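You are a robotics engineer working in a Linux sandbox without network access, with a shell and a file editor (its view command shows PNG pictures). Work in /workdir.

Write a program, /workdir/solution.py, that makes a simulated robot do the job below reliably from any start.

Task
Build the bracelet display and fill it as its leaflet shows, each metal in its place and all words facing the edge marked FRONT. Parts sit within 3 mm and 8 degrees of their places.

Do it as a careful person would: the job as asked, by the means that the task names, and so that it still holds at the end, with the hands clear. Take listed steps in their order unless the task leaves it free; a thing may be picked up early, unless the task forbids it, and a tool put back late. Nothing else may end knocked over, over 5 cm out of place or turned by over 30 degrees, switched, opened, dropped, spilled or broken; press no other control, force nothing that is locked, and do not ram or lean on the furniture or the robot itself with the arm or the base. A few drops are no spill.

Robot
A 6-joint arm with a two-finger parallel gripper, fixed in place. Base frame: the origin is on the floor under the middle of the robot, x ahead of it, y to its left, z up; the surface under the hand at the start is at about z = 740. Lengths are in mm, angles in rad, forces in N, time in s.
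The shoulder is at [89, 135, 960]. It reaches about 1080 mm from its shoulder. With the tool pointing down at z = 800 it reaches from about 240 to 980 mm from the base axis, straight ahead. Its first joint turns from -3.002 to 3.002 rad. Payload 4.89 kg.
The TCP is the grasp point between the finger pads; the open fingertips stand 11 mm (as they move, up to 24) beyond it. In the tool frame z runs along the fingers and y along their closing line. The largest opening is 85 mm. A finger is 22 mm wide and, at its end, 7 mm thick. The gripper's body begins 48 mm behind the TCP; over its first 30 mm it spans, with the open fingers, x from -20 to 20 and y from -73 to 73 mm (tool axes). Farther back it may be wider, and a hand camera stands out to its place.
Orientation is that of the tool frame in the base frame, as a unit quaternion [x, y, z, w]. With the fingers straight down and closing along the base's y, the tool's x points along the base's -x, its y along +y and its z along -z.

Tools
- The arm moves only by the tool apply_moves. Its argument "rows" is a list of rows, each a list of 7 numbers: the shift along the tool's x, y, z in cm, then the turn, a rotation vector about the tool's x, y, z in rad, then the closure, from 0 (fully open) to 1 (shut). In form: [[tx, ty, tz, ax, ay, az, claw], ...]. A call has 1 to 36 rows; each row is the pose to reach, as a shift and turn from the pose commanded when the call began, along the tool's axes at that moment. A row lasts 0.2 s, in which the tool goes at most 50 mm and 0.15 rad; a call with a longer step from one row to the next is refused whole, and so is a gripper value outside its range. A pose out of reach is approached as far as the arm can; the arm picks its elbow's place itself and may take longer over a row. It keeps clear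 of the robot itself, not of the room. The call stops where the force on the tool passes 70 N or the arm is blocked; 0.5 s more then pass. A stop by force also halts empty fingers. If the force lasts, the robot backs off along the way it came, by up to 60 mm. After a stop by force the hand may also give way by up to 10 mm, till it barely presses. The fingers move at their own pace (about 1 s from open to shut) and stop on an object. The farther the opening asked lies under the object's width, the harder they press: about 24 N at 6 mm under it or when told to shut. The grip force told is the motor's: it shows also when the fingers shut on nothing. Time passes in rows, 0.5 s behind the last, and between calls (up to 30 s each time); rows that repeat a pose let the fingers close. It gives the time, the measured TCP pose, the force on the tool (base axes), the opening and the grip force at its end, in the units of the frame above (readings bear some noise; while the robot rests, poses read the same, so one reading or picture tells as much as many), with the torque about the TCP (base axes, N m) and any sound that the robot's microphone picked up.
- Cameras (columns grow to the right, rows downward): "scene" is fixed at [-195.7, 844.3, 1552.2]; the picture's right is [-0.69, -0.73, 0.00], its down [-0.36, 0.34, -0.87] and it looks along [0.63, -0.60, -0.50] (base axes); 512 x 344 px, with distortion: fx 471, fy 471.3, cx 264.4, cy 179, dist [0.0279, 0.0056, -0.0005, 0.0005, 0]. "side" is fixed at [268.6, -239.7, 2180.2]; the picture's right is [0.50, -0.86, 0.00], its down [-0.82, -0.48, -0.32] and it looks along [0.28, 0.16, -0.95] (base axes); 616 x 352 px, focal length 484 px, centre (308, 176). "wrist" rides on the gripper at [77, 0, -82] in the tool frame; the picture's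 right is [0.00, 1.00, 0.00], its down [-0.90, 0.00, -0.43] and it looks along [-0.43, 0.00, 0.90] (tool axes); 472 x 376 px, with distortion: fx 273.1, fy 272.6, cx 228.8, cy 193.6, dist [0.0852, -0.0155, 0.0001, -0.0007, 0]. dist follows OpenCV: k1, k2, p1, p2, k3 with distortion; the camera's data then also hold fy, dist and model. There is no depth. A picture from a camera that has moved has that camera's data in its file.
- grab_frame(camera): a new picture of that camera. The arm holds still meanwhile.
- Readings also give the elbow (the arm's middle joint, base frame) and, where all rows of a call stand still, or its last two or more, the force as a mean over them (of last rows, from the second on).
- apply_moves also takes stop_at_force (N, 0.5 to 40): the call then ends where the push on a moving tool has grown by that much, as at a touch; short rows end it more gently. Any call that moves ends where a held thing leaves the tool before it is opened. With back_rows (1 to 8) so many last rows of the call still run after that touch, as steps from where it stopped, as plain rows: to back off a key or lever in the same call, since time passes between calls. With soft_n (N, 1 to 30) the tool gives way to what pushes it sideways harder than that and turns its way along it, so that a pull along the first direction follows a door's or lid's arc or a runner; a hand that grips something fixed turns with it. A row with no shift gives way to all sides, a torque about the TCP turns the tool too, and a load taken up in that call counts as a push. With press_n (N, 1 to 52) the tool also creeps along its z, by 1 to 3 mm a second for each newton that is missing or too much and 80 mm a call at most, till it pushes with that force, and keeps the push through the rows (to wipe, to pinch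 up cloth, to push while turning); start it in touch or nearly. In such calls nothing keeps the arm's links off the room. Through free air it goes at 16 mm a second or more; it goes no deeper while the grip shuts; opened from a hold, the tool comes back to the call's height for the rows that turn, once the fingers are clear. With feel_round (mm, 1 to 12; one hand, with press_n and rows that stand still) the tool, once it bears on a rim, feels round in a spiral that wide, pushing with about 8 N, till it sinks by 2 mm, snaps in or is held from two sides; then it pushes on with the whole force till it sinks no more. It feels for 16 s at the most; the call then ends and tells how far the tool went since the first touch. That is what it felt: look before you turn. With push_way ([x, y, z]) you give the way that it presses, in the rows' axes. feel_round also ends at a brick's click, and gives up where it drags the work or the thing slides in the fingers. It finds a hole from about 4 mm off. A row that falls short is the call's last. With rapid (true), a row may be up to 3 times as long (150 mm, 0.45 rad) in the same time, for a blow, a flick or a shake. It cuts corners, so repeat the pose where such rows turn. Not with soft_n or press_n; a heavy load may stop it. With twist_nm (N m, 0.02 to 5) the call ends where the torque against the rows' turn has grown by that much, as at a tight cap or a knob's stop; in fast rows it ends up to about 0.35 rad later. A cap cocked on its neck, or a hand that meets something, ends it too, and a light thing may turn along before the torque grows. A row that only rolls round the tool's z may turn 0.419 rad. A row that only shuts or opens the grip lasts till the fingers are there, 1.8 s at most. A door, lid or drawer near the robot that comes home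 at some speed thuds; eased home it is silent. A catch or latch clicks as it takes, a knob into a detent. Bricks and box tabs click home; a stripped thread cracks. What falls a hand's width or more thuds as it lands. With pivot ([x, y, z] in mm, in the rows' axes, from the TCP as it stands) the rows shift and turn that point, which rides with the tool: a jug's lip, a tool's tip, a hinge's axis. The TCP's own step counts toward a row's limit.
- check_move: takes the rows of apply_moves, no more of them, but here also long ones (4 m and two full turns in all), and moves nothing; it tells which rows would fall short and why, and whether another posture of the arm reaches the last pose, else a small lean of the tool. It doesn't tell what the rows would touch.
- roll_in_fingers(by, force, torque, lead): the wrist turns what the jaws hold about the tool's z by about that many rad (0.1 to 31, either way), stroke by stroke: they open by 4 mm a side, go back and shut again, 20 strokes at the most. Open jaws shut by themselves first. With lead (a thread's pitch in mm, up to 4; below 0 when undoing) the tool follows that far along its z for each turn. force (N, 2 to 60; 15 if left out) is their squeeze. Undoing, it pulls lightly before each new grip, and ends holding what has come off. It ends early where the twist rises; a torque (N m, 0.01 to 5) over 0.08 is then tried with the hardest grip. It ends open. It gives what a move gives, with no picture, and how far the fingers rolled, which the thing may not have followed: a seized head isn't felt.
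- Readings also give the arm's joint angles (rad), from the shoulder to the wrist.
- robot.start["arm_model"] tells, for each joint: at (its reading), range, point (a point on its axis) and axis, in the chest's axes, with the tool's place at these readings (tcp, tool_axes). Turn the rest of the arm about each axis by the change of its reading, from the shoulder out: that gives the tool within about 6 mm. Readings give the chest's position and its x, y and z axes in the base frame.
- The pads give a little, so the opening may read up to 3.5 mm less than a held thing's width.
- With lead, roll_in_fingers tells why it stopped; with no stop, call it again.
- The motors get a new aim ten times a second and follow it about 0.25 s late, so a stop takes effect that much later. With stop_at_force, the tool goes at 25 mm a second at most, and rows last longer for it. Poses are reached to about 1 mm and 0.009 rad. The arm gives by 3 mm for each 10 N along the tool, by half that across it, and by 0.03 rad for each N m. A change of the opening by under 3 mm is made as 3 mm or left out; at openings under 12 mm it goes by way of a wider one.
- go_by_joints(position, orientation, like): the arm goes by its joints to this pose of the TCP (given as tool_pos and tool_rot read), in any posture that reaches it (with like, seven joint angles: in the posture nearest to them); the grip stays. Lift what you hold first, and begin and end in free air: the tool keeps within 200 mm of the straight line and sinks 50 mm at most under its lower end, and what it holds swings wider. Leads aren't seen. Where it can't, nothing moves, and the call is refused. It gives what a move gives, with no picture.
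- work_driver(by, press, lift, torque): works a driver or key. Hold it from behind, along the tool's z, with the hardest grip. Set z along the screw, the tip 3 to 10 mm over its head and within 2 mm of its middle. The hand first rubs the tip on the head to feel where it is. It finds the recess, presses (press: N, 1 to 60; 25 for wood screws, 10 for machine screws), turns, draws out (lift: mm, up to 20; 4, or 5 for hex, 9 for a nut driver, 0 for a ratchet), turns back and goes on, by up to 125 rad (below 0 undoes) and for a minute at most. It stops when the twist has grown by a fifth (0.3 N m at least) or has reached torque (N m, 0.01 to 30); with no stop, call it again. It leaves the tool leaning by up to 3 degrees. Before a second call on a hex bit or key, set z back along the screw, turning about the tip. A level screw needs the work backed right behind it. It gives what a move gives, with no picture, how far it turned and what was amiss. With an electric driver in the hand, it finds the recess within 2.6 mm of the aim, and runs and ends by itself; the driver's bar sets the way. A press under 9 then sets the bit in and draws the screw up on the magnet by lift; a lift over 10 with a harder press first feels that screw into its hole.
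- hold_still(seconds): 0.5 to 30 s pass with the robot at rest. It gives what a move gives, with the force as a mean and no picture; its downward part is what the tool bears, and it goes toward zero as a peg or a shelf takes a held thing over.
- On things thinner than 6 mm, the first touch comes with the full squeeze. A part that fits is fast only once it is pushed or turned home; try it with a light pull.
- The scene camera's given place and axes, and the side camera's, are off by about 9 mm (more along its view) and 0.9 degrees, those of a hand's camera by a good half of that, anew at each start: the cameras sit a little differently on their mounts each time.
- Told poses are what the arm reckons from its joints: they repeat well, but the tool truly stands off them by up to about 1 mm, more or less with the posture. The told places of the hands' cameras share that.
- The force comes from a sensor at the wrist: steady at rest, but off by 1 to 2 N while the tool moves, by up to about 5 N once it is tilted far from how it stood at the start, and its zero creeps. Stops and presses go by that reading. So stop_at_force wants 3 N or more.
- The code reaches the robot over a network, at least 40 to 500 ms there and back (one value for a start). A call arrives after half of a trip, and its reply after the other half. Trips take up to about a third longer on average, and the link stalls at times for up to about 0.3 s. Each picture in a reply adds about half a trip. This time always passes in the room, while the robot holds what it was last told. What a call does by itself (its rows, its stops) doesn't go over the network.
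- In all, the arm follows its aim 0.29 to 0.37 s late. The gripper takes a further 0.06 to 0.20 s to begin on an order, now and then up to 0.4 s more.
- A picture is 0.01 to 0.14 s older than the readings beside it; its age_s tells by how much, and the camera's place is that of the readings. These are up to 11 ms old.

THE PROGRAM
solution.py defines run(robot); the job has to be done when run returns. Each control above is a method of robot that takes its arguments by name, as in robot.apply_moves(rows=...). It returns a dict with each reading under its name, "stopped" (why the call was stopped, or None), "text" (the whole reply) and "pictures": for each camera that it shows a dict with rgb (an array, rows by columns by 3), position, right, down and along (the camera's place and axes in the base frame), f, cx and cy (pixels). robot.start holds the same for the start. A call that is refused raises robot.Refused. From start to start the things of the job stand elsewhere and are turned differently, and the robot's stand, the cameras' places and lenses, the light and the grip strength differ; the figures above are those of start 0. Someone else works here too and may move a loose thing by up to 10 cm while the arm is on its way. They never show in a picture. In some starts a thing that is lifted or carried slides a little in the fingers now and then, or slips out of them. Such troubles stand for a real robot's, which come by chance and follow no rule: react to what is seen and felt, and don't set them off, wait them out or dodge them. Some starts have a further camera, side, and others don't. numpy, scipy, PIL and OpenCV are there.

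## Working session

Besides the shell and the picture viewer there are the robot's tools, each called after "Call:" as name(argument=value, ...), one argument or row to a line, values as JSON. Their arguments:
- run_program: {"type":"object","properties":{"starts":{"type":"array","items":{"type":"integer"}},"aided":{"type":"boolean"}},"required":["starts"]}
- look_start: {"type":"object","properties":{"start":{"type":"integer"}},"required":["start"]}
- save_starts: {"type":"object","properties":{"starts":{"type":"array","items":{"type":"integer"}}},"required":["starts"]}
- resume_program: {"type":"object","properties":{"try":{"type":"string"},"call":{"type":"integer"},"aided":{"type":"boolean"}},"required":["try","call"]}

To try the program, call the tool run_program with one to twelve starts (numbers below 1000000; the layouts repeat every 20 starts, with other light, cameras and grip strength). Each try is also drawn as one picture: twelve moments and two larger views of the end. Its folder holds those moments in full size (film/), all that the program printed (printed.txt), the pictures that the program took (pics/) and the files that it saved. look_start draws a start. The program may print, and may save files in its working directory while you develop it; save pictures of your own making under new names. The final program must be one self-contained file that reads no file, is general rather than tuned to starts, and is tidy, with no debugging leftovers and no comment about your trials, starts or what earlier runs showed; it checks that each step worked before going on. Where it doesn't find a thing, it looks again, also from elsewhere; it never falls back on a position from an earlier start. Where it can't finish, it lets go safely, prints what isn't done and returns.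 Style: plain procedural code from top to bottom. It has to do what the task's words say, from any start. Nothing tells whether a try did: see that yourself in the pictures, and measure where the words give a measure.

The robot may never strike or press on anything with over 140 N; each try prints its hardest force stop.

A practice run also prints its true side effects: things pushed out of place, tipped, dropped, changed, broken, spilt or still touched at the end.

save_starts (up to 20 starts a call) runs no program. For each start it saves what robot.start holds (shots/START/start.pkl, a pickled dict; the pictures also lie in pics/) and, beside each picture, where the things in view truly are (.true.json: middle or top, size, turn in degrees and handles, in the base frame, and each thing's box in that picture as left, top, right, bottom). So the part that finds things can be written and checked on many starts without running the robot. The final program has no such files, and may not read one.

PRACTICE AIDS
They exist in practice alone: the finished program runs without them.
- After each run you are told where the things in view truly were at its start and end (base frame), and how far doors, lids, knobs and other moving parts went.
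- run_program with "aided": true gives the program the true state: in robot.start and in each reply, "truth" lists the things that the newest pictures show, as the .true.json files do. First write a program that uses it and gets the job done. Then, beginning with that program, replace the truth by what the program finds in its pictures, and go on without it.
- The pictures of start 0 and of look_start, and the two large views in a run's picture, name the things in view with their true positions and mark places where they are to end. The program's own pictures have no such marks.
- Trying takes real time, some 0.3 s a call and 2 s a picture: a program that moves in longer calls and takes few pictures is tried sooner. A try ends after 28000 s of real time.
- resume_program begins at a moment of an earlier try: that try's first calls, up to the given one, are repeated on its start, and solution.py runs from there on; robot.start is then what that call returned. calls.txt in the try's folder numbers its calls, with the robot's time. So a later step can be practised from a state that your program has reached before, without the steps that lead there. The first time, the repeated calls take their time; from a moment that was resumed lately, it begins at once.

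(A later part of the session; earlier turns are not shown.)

View /workdir/pics/m_scene_0.png

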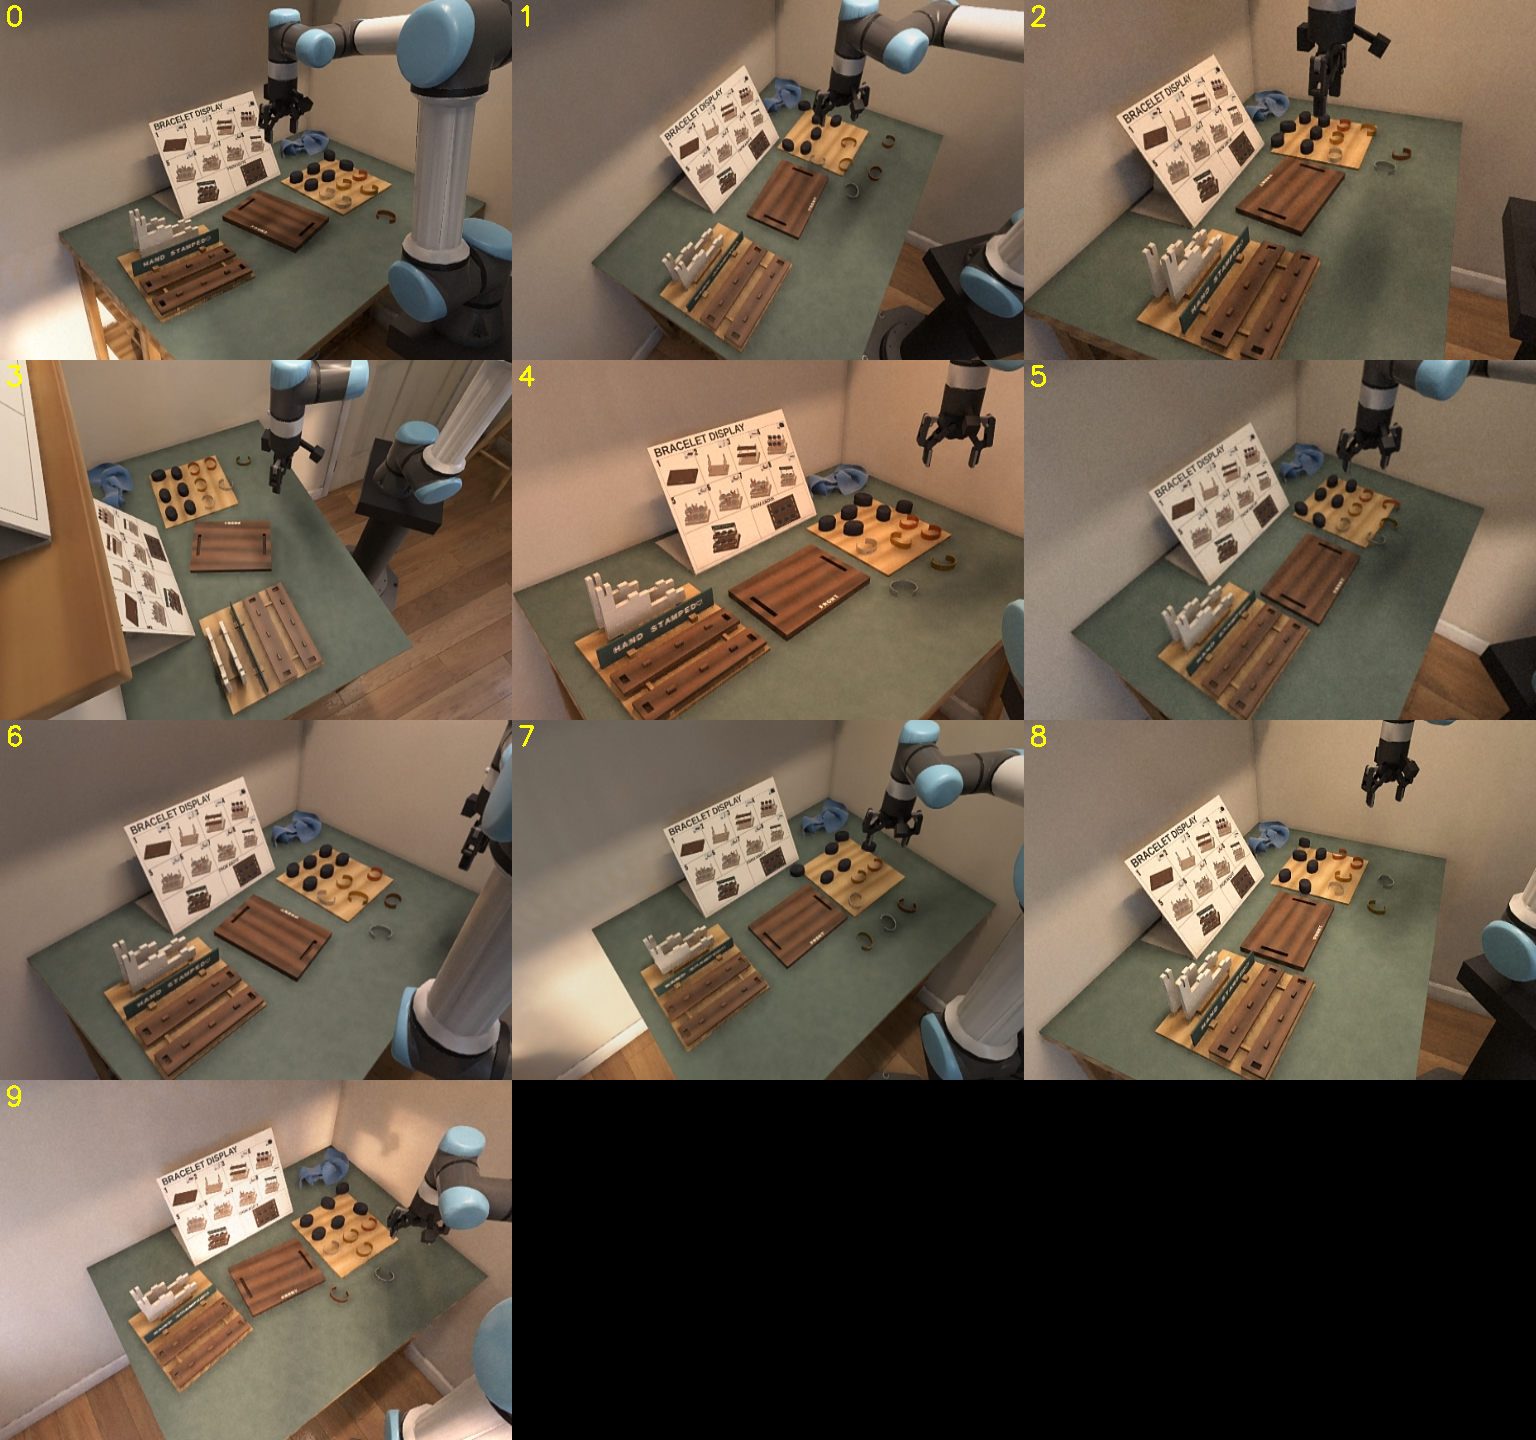

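View /workdir/pics/m_wrist_0.png

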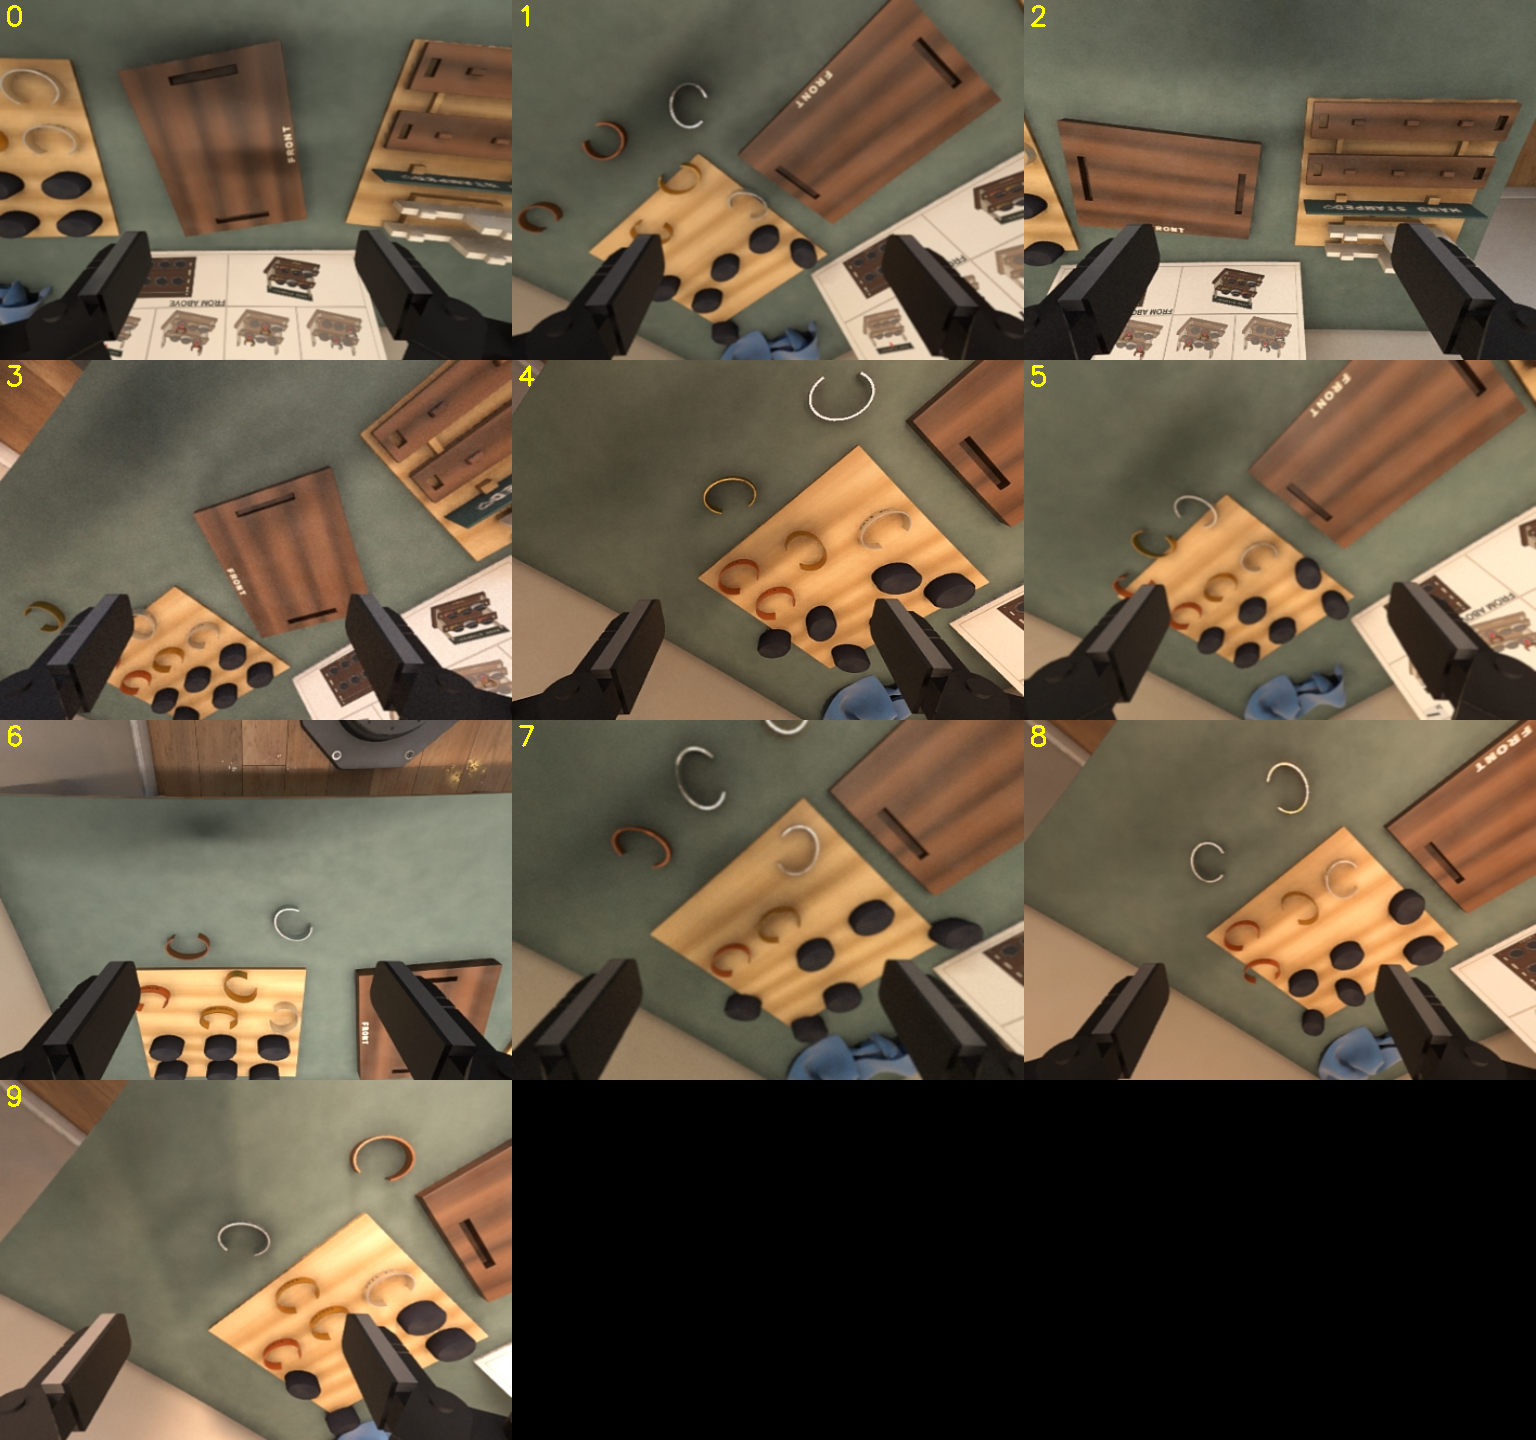

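View /workdir/runs/002_start1/pics/000_side.png

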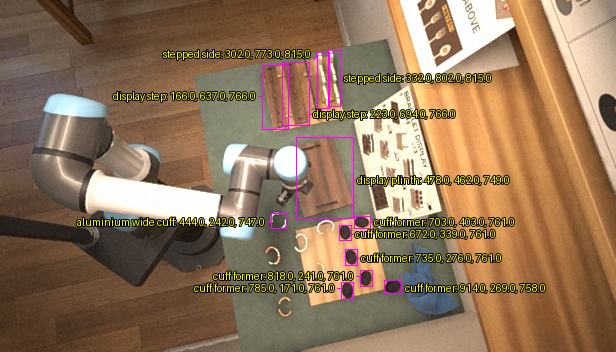

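View /workdir/pics/m_scene_1.png

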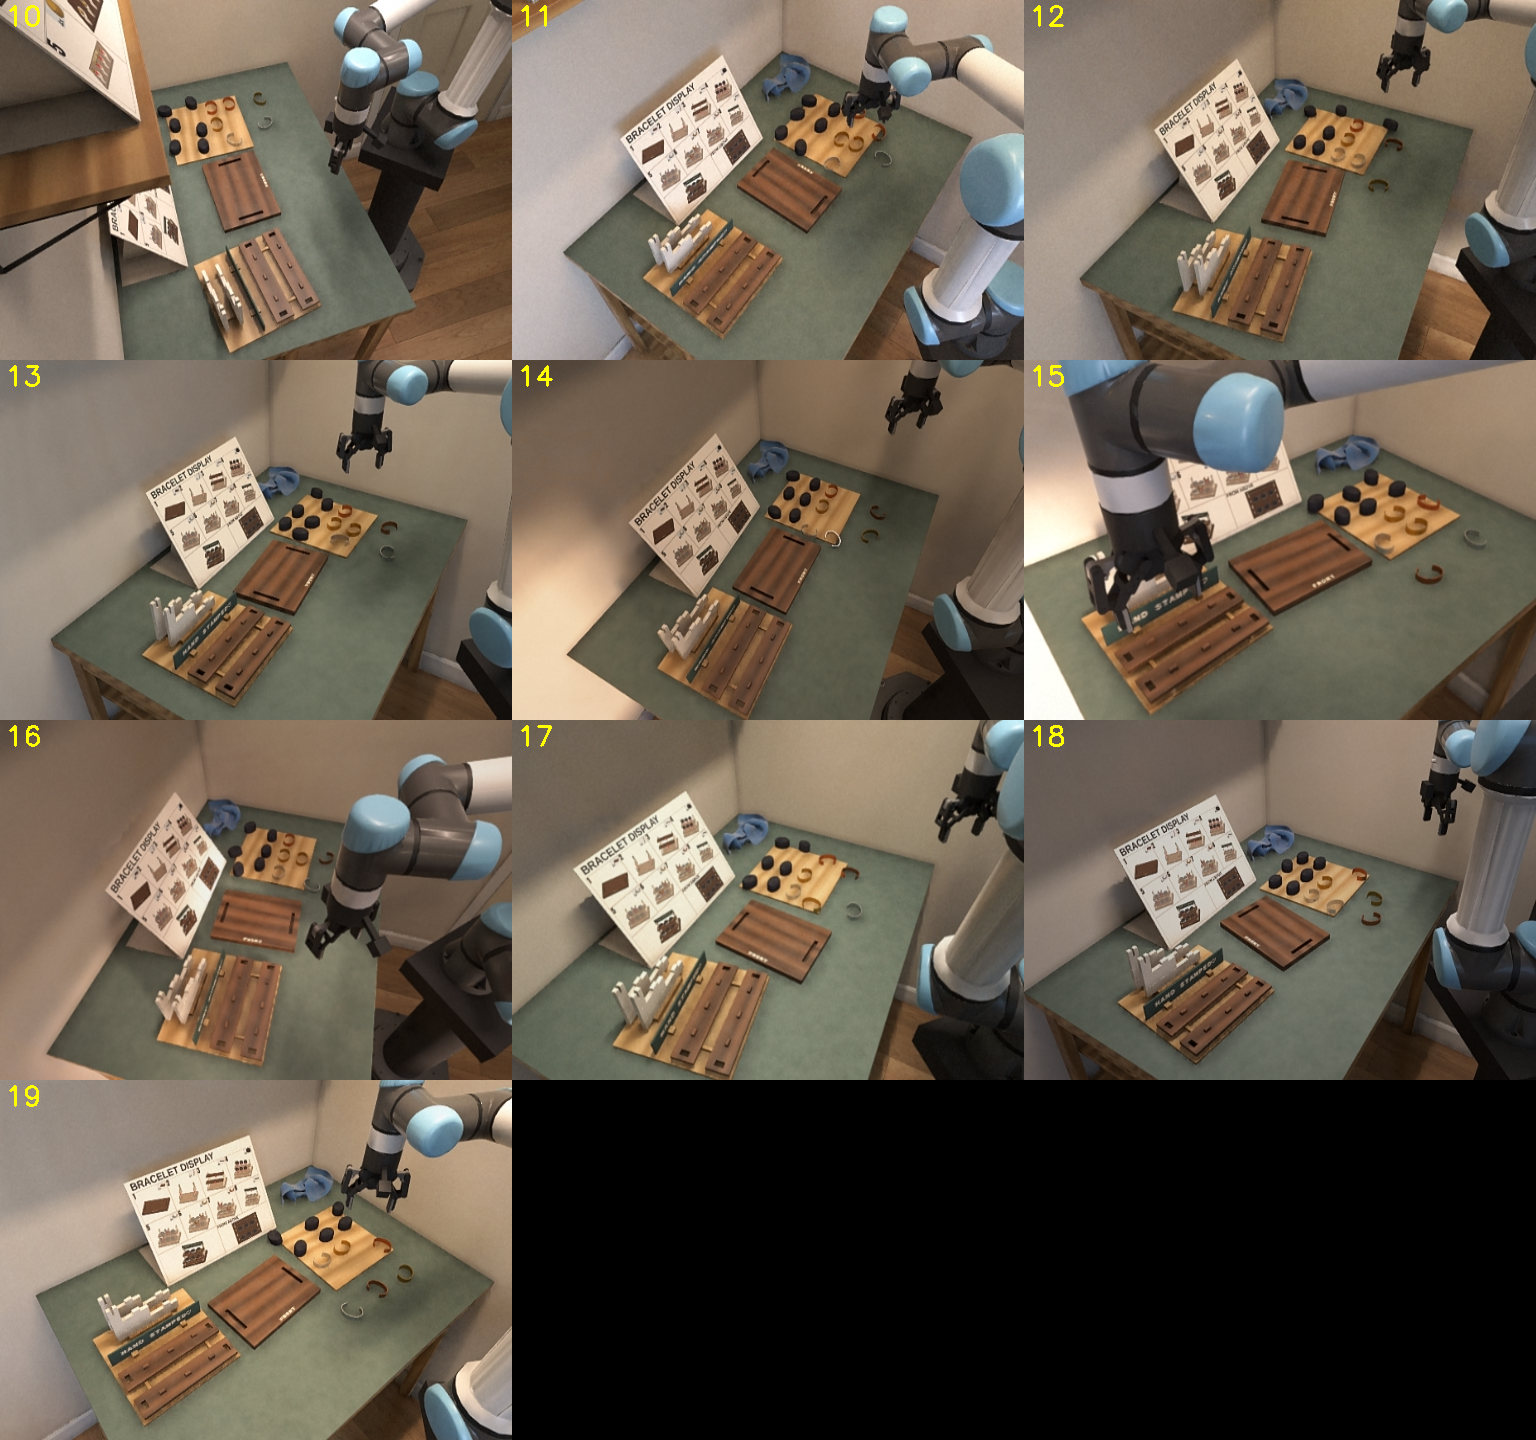

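View /workdir/pics/m_wrist_1.png

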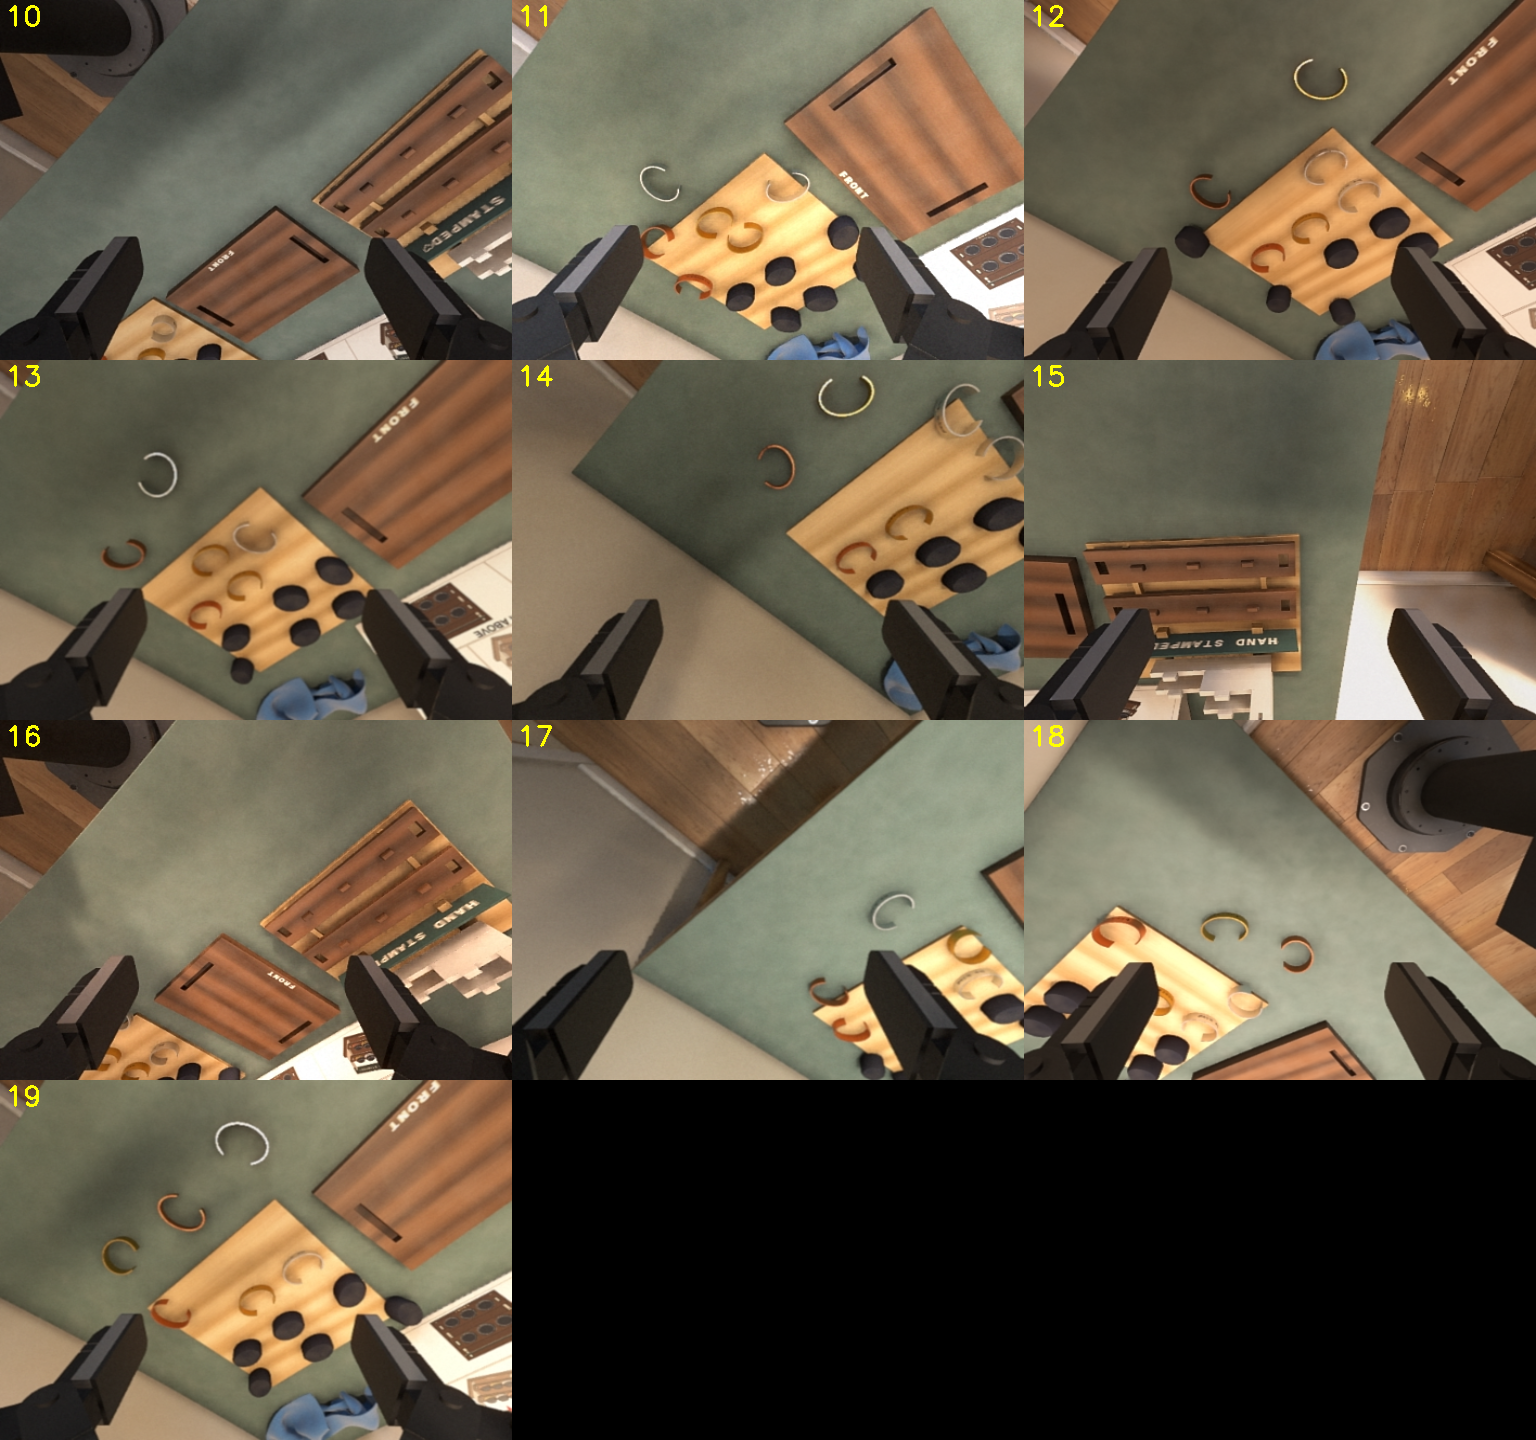

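```bash
cd /workdir; python3 -c "
import json,glob
for s in range(20):
    T={}
    for f in glob.glob(f'shots/{s}/pics/*.true.json'):
        for t in json.load(open(f))['things']:
            T[(t['name'],tuple(t['centre']))]=t
    print(s,len(T))
    if s in (0,1,6,18):
      for k in sorted(T): t=T[k]; print('   ',t['name'],t['centre'],t['size'],t['yaw'],t['tilt'],t['foot_top_z'],[x for x in t if x not in('name','centre','size','yaw','tilt','foot_top_z','box')])
    else:
      for k in sorted(T):
        t=T[k]
        if 'plinth' in t['name'] or 'step' in t['name'] or 'sign' in t['name'] or 'head' in t['name']: print('   ',t['name'],t['centre'],t['yaw'],end=';')
      print()
"
```

```text
0 16
    aluminium wide cuff [573.0, -235.0, 755.0] [61.0, 43.0, 15.0] -90.0 0 [748.0, 763.0] []
    aluminium wide cuff [643.0, -235.0, 755.0] [61.0, 43.0, 15.0] -90.0 0 [748.0, 763.0] []
    brass wide cuff [563.0, -359.0, 755.0] [61.0, 43.0, 15.0] -123.0 0 [748.0, 763.0] []
    brass wide cuff [643.0, -325.0, 755.0] [61.0, 43.0, 15.0] -90.0 0 [748.0, 763.0] []
    copper wide cuff [643.0, -415.0, 755.0] [61.0, 43.0, 15.0] -90.0 0 [748.0, 763.0] []
    cuff former [715.0, -325.0, 761.0] [55.0, 40.0, 26.0] -90.0 0 [748.0, 774.0] []
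    cuff former [715.0, -235.0, 761.0] [55.0, 40.0, 26.0] -90.0 0 [748.0, 774.0] []
    cuff former [720.0, -432.0, 761.0] [55.0, 40.0, 26.0] 9.0 0 [748.0, 774.0] []
    cuff former [785.0, -325.0, 761.0] [55.0, 40.0, 26.0] -90.0 0 [748.0, 774.0] []
    cuff former [785.0, -235.0, 761.0] [55.0, 40.0, 26.0] -90.0 0 [748.0, 774.0] []
    cuff former [813.0, -447.0, 761.0] [55.0, 40.0, 26.0] -25.0 0 [748.0, 774.0] []
    display plinth [667.0, -17.0, 749.0] [270.0, 190.0, 18.0] -169.0 0 [740.0, 758.0] []
    display step [567.0, 330.0, 766.0] [256.0, 54.0, 17.0] -98.0 0 [758.0, 775.0] []
    display step [647.0, 319.0, 766.0] [256.0, 54.0, 17.0] -98.0 0 [758.0, 775.0] []
    stepped side [758.0, 305.0, 815.0] [10.0, 175.0, 129.0] -8.0 0 [751.0, 880.0] []
    stepped side [799.0, 299.0, 815.0] [10.0, 175.0, 129.0] -8.0 0 [751.0, 880.0] []
1 16
    aluminium wide cuff [444.0, 242.0, 747.0] [61.0, 43.0, 15.0] -13.0 0 [740.0, 755.0] []
    aluminium wide cuff [601.0, 316.0, 755.0] [61.0, 43.0, 15.0] -126.0 0 [748.0, 763.0] []
    brass wide cuff [558.0, 221.0, 755.0] [61.0, 43.0, 15.0] 122.0 0 [748.0, 763.0] []
    brass wide cuff [660.0, 166.0, 755.0] [61.0, 43.0, 15.0] 80.0 0 [748.0, 763.0] []
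    copper wide cuff [630.0, 4.0, 747.0] [61.0, 43.0, 15.0] -53.0 0 [740.0, 755.0] []
    cuff former [672.0, 339.0, 761.0] [55.0, 40.0, 26.0] -45.0 0 [748.0, 774.0] []
    cuff former [703.0, 403.0, 761.0] [55.0, 40.0, 26.0] 24.0 0 [748.0, 774.0] []
    cuff former [735.0, 276.0, 761.0] [55.0, 40.0, 26.0] -45.0 0 [748.0, 774.0] []
    cuff former [785.0, 171.0, 761.0] [55.0, 40.0, 26.0] 123.0 0 [748.0, 774.0] []
    cuff former [818.0, 241.0, 761.0] [55.0, 40.0, 26.0] -68.0 0 [748.0, 774.0] []
    cuff former [914.0, 269.0, 758.0] [55.0, 40.0, 26.0] 55.0 11 [739.0, 777.0] []
    display plinth [478.0, 462.0, 749.0] [270.0, 190.0, 18.0] -41.0 0 [740.0, 758.0] []
    display step [166.0, 637.0, 766.0] [256.0, 54.0, 17.0] -45.0 0 [758.0, 775.0] []
    display step [223.0, 694.0, 766.0] [256.0, 54.0, 17.0] -45.0 0 [758.0, 775.0] []
    stepped side [302.0, 773.0, 815.0] [10.0, 175.0, 129.0] 45.0 0 [751.0, 880.0] []
    stepped side [332.0, 802.0, 815.0] [10.0, 175.0, 129.0] 45.0 0 [751.0, 880.0] []
2 16
    display plinth [680.0, -121.0, 749.0] 82.0;    display step [569.0, 223.0, 766.0] -92.0;    display step [649.0, 220.0, 766.0] -92.0;    stepped side [761.0, 217.0, 815.0] -2.0;    stepped side [803.0, 216.0, 815.0] -2.0;
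3 16
    display plinth [538.0, 424.0, 749.0] 21.0;    display step [262.0, 610.0, 766.0] -44.0;    display step [318.0, 667.0, 766.0] -44.0;    stepped side [396.0, 748.0, 815.0] 46.0;    stepped side [425.0, 778.0, 815.0] 46.0;
4 16
    display plinth [422.0, 489.0, 749.0] -43.0;    display step [154.0, 654.0, 766.0] -42.0;    display step [207.0, 713.0, 766.0] -42.0;    stepped side [282.0, 796.0, 815.0] 48.0;    stepped side [310.0, 828.0, 815.0] 48.0;
5 16
    display plinth [481.0, 475.0, 749.0] -43.0;    display step [237.0, 640.0, 766.0] -45.0;    display step [294.0, 696.0, 766.0] -45.0;    stepped side [372.0, 776.0, 815.0] 45.0;    stepped side [402.0, 806.0, 815.0] 45.0;
6 16
    aluminium wide cuff [450.0, -318.0, 747.0] [61.0, 43.0, 15.0] 34.0 0 [740.0, 755.0] []
    aluminium wide cuff [642.0, -319.0, 755.0] [61.0, 43.0, 15.0] 172.0 0 [748.0, 763.0] []
    brass wide cuff [572.0, -391.0, 755.0] [61.0, 43.0, 15.0] 24.0 0 [748.0, 763.0] []
    brass wide cuff [643.0, -425.0, 755.0] [61.0, 43.0, 15.0] -90.0 0 [748.0, 763.0] []
    copper wide cuff [594.0, -530.0, 755.0] [61.0, 43.0, 15.0] -80.0 0 [748.0, 763.0] []
    cuff former [715.0, -515.0, 761.0] [55.0, 40.0, 26.0] -90.0 0 [748.0, 774.0] []
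    cuff former [715.0, -425.0, 761.0] [55.0, 40.0, 26.0] -90.0 0 [748.0, 774.0] []
    cuff former [715.0, -335.0, 761.0] [55.0, 40.0, 26.0] -90.0 0 [748.0, 774.0] []
    cuff former [785.0, -515.0, 761.0] [55.0, 40.0, 26.0] -90.0 0 [748.0, 774.0] []
    cuff former [785.0, -425.0, 761.0] [55.0, 40.0, 26.0] -90.0 0 [748.0, 774.0] []
    cuff former [798.0, -350.0, 761.0] [55.0, 40.0, 26.0] 103.0 0 [748.0, 774.0] []
    display plinth [664.0, -102.0, 749.0] [270.0, 190.0, 18.0] 8.0 0 [740.0, 758.0] []
    display step [567.0, 205.0, 766.0] [256.0, 54.0, 17.0] -95.0 0 [758.0, 775.0] []
    display step [647.0, 198.0, 766.0] [256.0, 54.0, 17.0] -95.0 0 [758.0, 775.0] []
    stepped side [759.0, 190.0, 815.0] [10.0, 175.0, 129.0] -5.0 0 [751.0, 880.0] []
    stepped side [801.0, 186.0, 815.0] [10.0, 175.0, 129.0] -5.0 0 [751.0, 880.0] []
7 16
    display plinth [441.0, 469.0, 749.0] -44.0;    display step [144.0, 656.0, 766.0] -46.0;    display step [202.0, 712.0, 766.0] -46.0;    stepped side [282.0, 790.0, 815.0] 44.0;    stepped side [312.0, 819.0, 815.0] 44.0;
8 16
    display plinth [488.0, 460.0, 749.0] -45.0;    display step [204.0, 597.0, 766.0] -47.0;    display step [263.0, 651.0, 766.0] -47.0;    stepped side [345.0, 727.0, 815.0] 43.0;    stepped side [376.0, 756.0, 815.0] 43.0;
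9 16
    display plinth [522.0, 498.0, 749.0] -52.0;    display step [238.0, 643.0, 766.0] -37.0;    display step [286.0, 707.0, 766.0] -37.0;    stepped side [354.0, 796.0, 815.0] 53.0;    stepped side [380.0, 829.0, 815.0] 53.0;
10 16
    display plinth [470.0, 433.0, 749.0] -42.0;    display step [203.0, 610.0, 766.0] -36.0;    display step [250.0, 674.0, 766.0] -36.0;    stepped side [316.0, 765.0, 815.0] 54.0;    stepped side [341.0, 799.0, 815.0] 54.0;
11 16
    display plinth [575.0, 361.0, 749.0] 43.0;    display step [270.0, 539.0, 766.0] -45.0;    display step [327.0, 596.0, 766.0] -45.0;    stepped side [406.0, 675.0, 815.0] 45.0;    stepped side [436.0, 705.0, 815.0] 45.0;
12 16
    display plinth [522.0, 420.0, 749.0] -35.0;    display step [226.0, 578.0, 766.0] -36.0;    display step [273.0, 643.0, 766.0] -36.0;    stepped side [338.0, 734.0, 815.0] 54.0;    stepped side [362.0, 768.0, 815.0] 54.0;
13 16
    display plinth [556.0, 460.0, 749.0] -39.0;    display step [272.0, 605.0, 766.0] -45.0;    display step [329.0, 661.0, 766.0] -45.0;    stepped side [408.0, 741.0, 815.0] 45.0;    stepped side [437.0, 770.0, 815.0] 45.0;
14 16
    display plinth [488.0, 460.0, 749.0] -45.0;    display step [212.0, 593.0, 766.0] -44.0;    display step [267.0, 651.0, 766.0] -44.0;    stepped side [344.0, 732.0, 815.0] 46.0;    stepped side [373.0, 763.0, 815.0] 46.0;
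15 16
    display plinth [661.0, -20.0, 749.0] -94.0;    display step [573.0, 278.0, 766.0] -87.0;    display step [653.0, 282.0, 766.0] -87.0;    stepped side [765.0, 289.0, 815.0] 3.0;    stepped side [807.0, 291.0, 815.0] 3.0;
16 16
    display plinth [520.0, 416.0, 749.0] -130.0;    display step [261.0, 545.0, 766.0] -42.0;    display step [314.0, 605.0, 766.0] -42.0;    stepped side [389.0, 688.0, 815.0] 48.0;    stepped side [417.0, 719.0, 815.0] 48.0;
17 16
    display plinth [537.0, 334.0, 749.0] -138.0;    display step [325.0, 485.0, 766.0] -35.0;    display step [371.0, 551.0, 766.0] -35.0;    stepped side [435.0, 643.0, 815.0] 55.0;    stepped side [459.0, 677.0, 815.0] 55.0;
18 16
    aluminium wide cuff [304.0, -553.0, 755.0] [61.0, 43.0, 15.0] 27.0 0 [748.0, 763.0] []
    aluminium wide cuff [359.0, -621.0, 755.0] [61.0, 43.0, 15.0] -135.0 0 [748.0, 763.0] []
    brass wide cuff [162.0, -574.0, 747.0] [61.0, 43.0, 15.0] -87.0 0 [740.0, 755.0] []
    brass wide cuff [296.0, -684.0, 755.0] [61.0, 43.0, 15.0] -135.0 0 [748.0, 763.0] []
    copper wide cuff [164.0, -708.0, 755.0] [61.0, 43.0, 15.0] -82.0 0 [748.0, 763.0] []
    cuff former [283.0, -799.0, 761.0] [55.0, 40.0, 26.0] -135.0 0 [748.0, 774.0] []
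    cuff former [332.0, -849.0, 761.0] [55.0, 40.0, 26.0] -135.0 0 [748.0, 774.0] []
    cuff former [346.0, -735.0, 761.0] [55.0, 40.0, 26.0] -135.0 0 [748.0, 774.0] []
    cuff former [399.0, -809.0, 761.0] [55.0, 40.0, 26.0] -102.0 0 [748.0, 774.0] []
    cuff former [410.0, -672.0, 761.0] [55.0, 40.0, 26.0] -135.0 0 [748.0, 774.0] []
    cuff former [460.0, -721.0, 761.0] [55.0, 40.0, 26.0] -135.0 0 [748.0, 774.0] []
    display plinth [512.0, -488.0, 749.0] [270.0, 190.0, 18.0] 122.0 0 [740.0, 758.0] []
    display step [681.0, -197.0, 766.0] [256.0, 54.0, 17.0] -141.0 0 [758.0, 775.0] []
    display step [732.0, -259.0, 766.0] [256.0, 54.0, 17.0] -141.0 0 [758.0, 775.0] []
    stepped side [803.0, -346.0, 815.0] [10.0, 175.0, 129.0] -51.0 0 [751.0, 880.0] []
    stepped side [829.0, -379.0, 815.0] [10.0, 175.0, 129.0] -51.0 0 [751.0, 880.0] []
19 16
    display plinth [392.0, 523.0, 749.0] -39.0;    display step [130.0, 681.0, 766.0] -44.0;    display step [186.0, 739.0, 766.0] -44.0;    stepped side [263.0, 820.0, 815.0] 46.0;    stepped side [293.0, 850.0, 815.0] 46.0;
```

```bash
mkdir -p /workdir/dev; cd /workdir; cat > dev/geo.py <<'EOF'
import numpy as np, cv2, json, pickle
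def K(p):
    return np.array([[p['f'],0,p['cx']],[0,p.get('fy',p['f']),p['cy']],[0,0,1.]]), np.array(p.get('dist',np.zeros(5)),float)
def Rc(p): return np.array([p['right'],p['down'],p['along']],float)
def ray(p,uv):
    k,d=K(p); n=cv2.undistortPoints(np.array(uv,float).reshape(-1,1,2),k,d).reshape(-1,2)
    return np.c_[n,np.ones(len(n))]@Rc(p)
def onz(p,uv,z):
    r=ray(p,uv); o=np.array(p['position']); return o+r*((z-o[2])/r[:,2])[:,None]
def proj(p,X):
    k,d=K(p); c=(np.array(X,float).reshape(-1,3)-p['position'])@Rc(p).T
    return cv2.projectPoints(c,np.zeros(3),np.zeros(3),k,d)[0].reshape(-1,2)
def tri(ps,uvs):
    A=np.zeros((3,3));b=np.zeros(3)
    for p,uv in zip(ps,uvs):
        r=ray(p,uv)[0]; r/=np.linalg.norm(r); M=np.eye(3)-np.outer(r,r); A+=M; b+=M@p['position']
    return np.linalg.solve(A,b)
def load(f):
    p=json.load(open(f.replace('.png','.json'))); p['rgb']=cv2.imread(f)[:,:,::-1].copy(); return p
EOF
python3 -c "
import sys; sys.path.insert(0,'dev')
from geo import *
a=load('shots/0/pics/000_scene.png'); b=load('shots/0/pics/000_side.png')
print(tri([a,b],[(149,116),(306,23)]), tri([a,b],[(252,87),(441,64)]))
print(onz(a,[(181,210),(280,170)],742))
"
```

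```text
[ 999.76843842  193.73375709 1014.05860641] [1034.43086481 -213.05994499 1018.28755291]
[[ 865.35030229  197.15670049  742.        ]
 [ 836.48903889 -206.92738689  742.        ]]
```

```bash
cd /workdir; cat > dev/base.py <<'EOF'
import numpy as np, cv2, pickle
from scipy.spatial.transform import Rotation as Rot
CAM=np.array([77.,0,-82])
class S: pass
def init(robot):
    S.r=robot; S.last=robot.start
    S.p=np.array(robot.start['tool_pos'],float); S.R=Rot.from_quat(robot.start['tool_rot']); S.claw=0.0
def down(yaw,tilt=0.0):
    return Rot.from_euler('z',yaw,degrees=True)*Rot.from_euler('y',-tilt,degrees=True)*Rot.from_quat([0,1,0,0])
def move(p=None,R=None,claw=None,step=40,astep=0.13,**kw):
    p=S.p if p is None else np.array(p,float); R=S.R if R is None else R
    if claw is not None: S.claw=claw
    while True:
        d=S.R.inv().apply(p-S.p); w=(S.R.inv()*R).as_rotvec()
        n=int(max(1,np.ceil(np.linalg.norm(d)/step),np.ceil(np.linalg.norm(w)/astep)))
        m=min(n,36)
        rows=[[*(d*k/n/10),*(w*k/n),S.claw] for k in range(1,m+1)]
        o=S.r.apply_moves(rows=[[float(x) for x in r] for r in rows],**kw); S.last=o
        S.p=S.p+S.R.apply(d*m/n); S.R=S.R*Rot.from_rotvec(w*m/n)
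        if o['stopped']:
            print('stopped',o['stopped']); S.p=np.array(o['tool_pos']); S.R=Rot.from_quat(o['tool_rot']); return o
        if m==n: return o
def camto(c,R,**kw):
    return move(np.array(c)-R.apply(CAM),R,**kw)
EOF
cat dev/base.py > solution.py; cat >> solution.py <<'EOF'
def run(robot):
    init(robot)
    n=np.array([-0.857,0,0.515]); u=np.array([0.515,0,0.857]); o=np.array([851.,-5,742])
    first=True
    for (y,h,d) in [(0,170,330),(130,230,180),(40,230,180),(-50,230,180),(-140,230,180),(-140,140,180),(-50,140,180),(40,140,180),(130,140,180),(90,70,180),(-90,70,180)]:
        r=camto(o+np.array([0,y,0])+u*(h-20)+n*d,down(0,33.5))
        if first: print(r['text'],r.keys(), r['pictures'].keys()); first=False
        print(r['tool_pos'],S.p,r['time'])
        g=robot.grab_frame(camera='wrist')
    print(g['text'],g.keys())
EOF
```

```text
(no output)
```

Call:
run_program(
  starts=[0],
)

```text
start 0: the program ran to its end; ended at 20 s after 22 calls; force stops 0; side effects: none; picture: runs/003_start0/film.png
truly, at the start (base frame, mm): display plinth middle [667.0, -17.0, 749.0], turned -169.0 degrees; stepped side middle [758.0, 305.0, 815.0], turned -8.0 degrees; cuff former middle [715.0, -235.0, 761.0], turned -90.0 degrees; aluminium wide cuff middle [573.0, -235.0, 755.0], turned -90.0 degrees; stepped side middle [799.0, 299.0, 815.0], turned -8.0 degrees; cuff former middle [715.0, -325.0, 761.0], turned -90.0 degrees; brass wide cuff middle [563.0, -359.0, 755.0], turned -123.0 degrees; cuff former middle [720.0, -432.0, 761.0], turned 9.0 degrees; cuff former middle [813.0, -447.0, 761.0], turned -25.0 degrees; display step middle [647.0, 319.0, 766.0], turned -98.0 degrees; cuff former middle [785.0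, -235.0, 761.0], turned -90.0 degrees; copper wide cuff middle [643.0, -415.0, 755.0], turned -90.0 degrees; display step middle [567.0, 330.0, 766.0], turned -98.0 degrees; cuff former middle [785.0, -325.0, 761.0], turned -90.0 degrees; aluminium wide cuff middle [643.0, -235.0, 755.0], turned -90.0 degrees; brass wide cuff middle [643.0, -325.0, 755.0], turned -90.0 degrees
truly, at the end (base frame, mm): display plinth middle [667.0, -17.0, 749.0], turned -169.0 degrees; stepped side middle [758.0, 305.0, 815.0], turned -8.0 degrees; cuff former middle [715.0, -235.0, 761.0], turned -90.0 degrees; aluminium wide cuff middle [573.0, -235.0, 755.0], turned -90.0 degrees; stepped side middle [799.0, 299.0, 815.0], turned -8.0 degrees; cuff former middle [715.0, -325.0, 761.0], turned -90.0 degrees; brass wide cuff middle [563.0, -359.0, 755.0], turned -123.0 degrees; cuff former middle [720.0, -432.0, 761.0], turned 9.0 degrees; cuff former middle [813.0, -447.0, 761.0], turned -25.0 degrees; display step middle [647.0, 319.0, 766.0], turned -98.0 degrees; cuff former middle [785.0, -235.0, 761.0], turned -90.0 degrees; copper wide cuff middle [643.0, -415.0, 755.0], turned -90.0 degrees; display step middle [567.0, 330.0, 766.0], turned -98.0 degrees; cuff former middle [785.0, -325.0, 761.0], turned -90.0 degrees; aluminium wide cuff middle [643.0, -235.0, 755.0], turned -90.0 degrees; brass wide cuff middle [643.0, -325.0, 755.0], turned -90.0 degrees
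time: 1.7
tool_pos: [754.3, -5.1, 1014.5]
tool_rot: [-0.001, 0.958, 0.0, 0.286]
force: [-2.6, 1.2, 2.2]
moment: [-0.14, -0.08, -0.07]
grip_width: 85.1
finger_force: 0.1
joint angles: [-0.25, 0.3, 0.0, 1.815, 2.681, 1.435, -0.211]
elbow: [182.9, -24.1, 1366.1]
joints allow a turn about the tool's z of: [3.142, -2.793]
chest position: [0.1, -0.0, 960.1]
chest axes: [[1.0, 0.0, -0.0001], [0.0, 1.0, 0.0], [0.0001, 0.0, 1.0]] dict_keys(['stopped', 'text', 'time', 'tool_pos', 'tool_rot', 'force', 'moment', 'grip_width', 'finger_force', 'joint angles', 'elbow', "joints allow a turn about the tool's z of", 'chest position', 'chest axes', 'pictures']) dict_keys([])
[754.3, -5.1, 1014.5] [ 754.90804109   -5.         1014.62051046] 1.7
[914.2, 125.3, 988.9] [914.35804109 125.         988.79051046] 3.8
[913.8, 34.8, 988.8] [914.35804109  35.         988.79051046] 5.2
[914.0, -55.2, 988.6] [914.35804109 -55.         988.79051046] 6.7
[914.4, -145.0, 988.7] [ 914.35804109 -145.          988.79051046] 9.0
[868.3, -145.5, 911.4] [ 868.00804109 -145.          911.66051046] 11.4
[868.0, -54.6, 911.9] [868.00804109 -55.         911.66051046] 12.8
[868.1, 35.2, 912.0] [868.00804109  35.         911.66051046] 14.3
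[867.9, 124.9, 911.4] [868.00804109 125.         911.66051046] 15.7
[831.9, 85.0, 852.2] [831.95804109  85.         851.67051046] 17.2
[831.5, -94.0, 851.4] [831.95804109 -95.         851.67051046] 19.9
taken dict_keys(['stopped', 'text', 'taken', 'pictures'])
```

```bash
cd /workdir; ls runs/003_start0 runs/003_start0/pics; head -5 runs/003_start0/calls.txt | cut -c1-300; cat > dev/mont.py <<'EOF'
import sys,cv2,numpy as np,glob
out=sys.argv[1]; cols=int(sys.argv[2]); sc=float(sys.argv[3]); rot=sys.argv[4]=='r'
ims=[]
for f in sys.argv[5:]:
    im=cv2.imread(f)
    if rot: im=im[::-1,::-1].copy()
    if ims: im=cv2.resize(im,ims[0].shape[1::-1],interpolation=cv2.INTER_CUBIC)
    else: im=cv2.resize(im,None,fx=sc,fy=sc,interpolation=cv2.INTER_CUBIC)
    cv2.putText(im,f.split('/')[-1][:-4],(5,18),0,0.55,(0,255,255),1); ims.append(im)
while len(ims)%cols: ims.append(np.zeros_like(ims[0]))
cv2.imwrite(out,np.vstack([np.hstack(ims[i:i+cols]) for i in range(0,len(ims),cols)]))
EOF
F=($(ls runs/003_start0/pics/*wrist.png)); python3 dev/mont.py pics/a.png 2 1.8 r ${F[@]:1:4};  python3 dev/mont.py pics/b.png 2 1.8 r ${F[@]:5:4}; python3 dev/mont.py pics/c.png 2 1.8 r ${F[@]:9:4}
```

```text
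runs/003_start0:
calls.txt
film
film.png
pics
printed.txt
solution.py

runs/003_start0/pics:
000_scene.json
000_scene.png
000_side.json
000_side.png
000_wrist.json
000_wrist.png
002_wrist.json
002_wrist.png
004_wrist.json
004_wrist.png
007_wrist.json
007_wrist.png
009_wrist.json
009_wrist.png
011_wrist.json
011_wrist.png
014_wrist.json
014_wrist.png
016_wrist.json
016_wrist.png
018_wrist.json
018_wrist.png
020_wrist.json
020_wrist.png
023_wrist.json
023_wrist.png
025_wrist.json
025_wrist.png
1 1.7 s apply_moves
2 1.8 s grab_frame
3 3.8 s apply_moves
4 3.9 s grab_frame
5 5.2 s apply_moves
```

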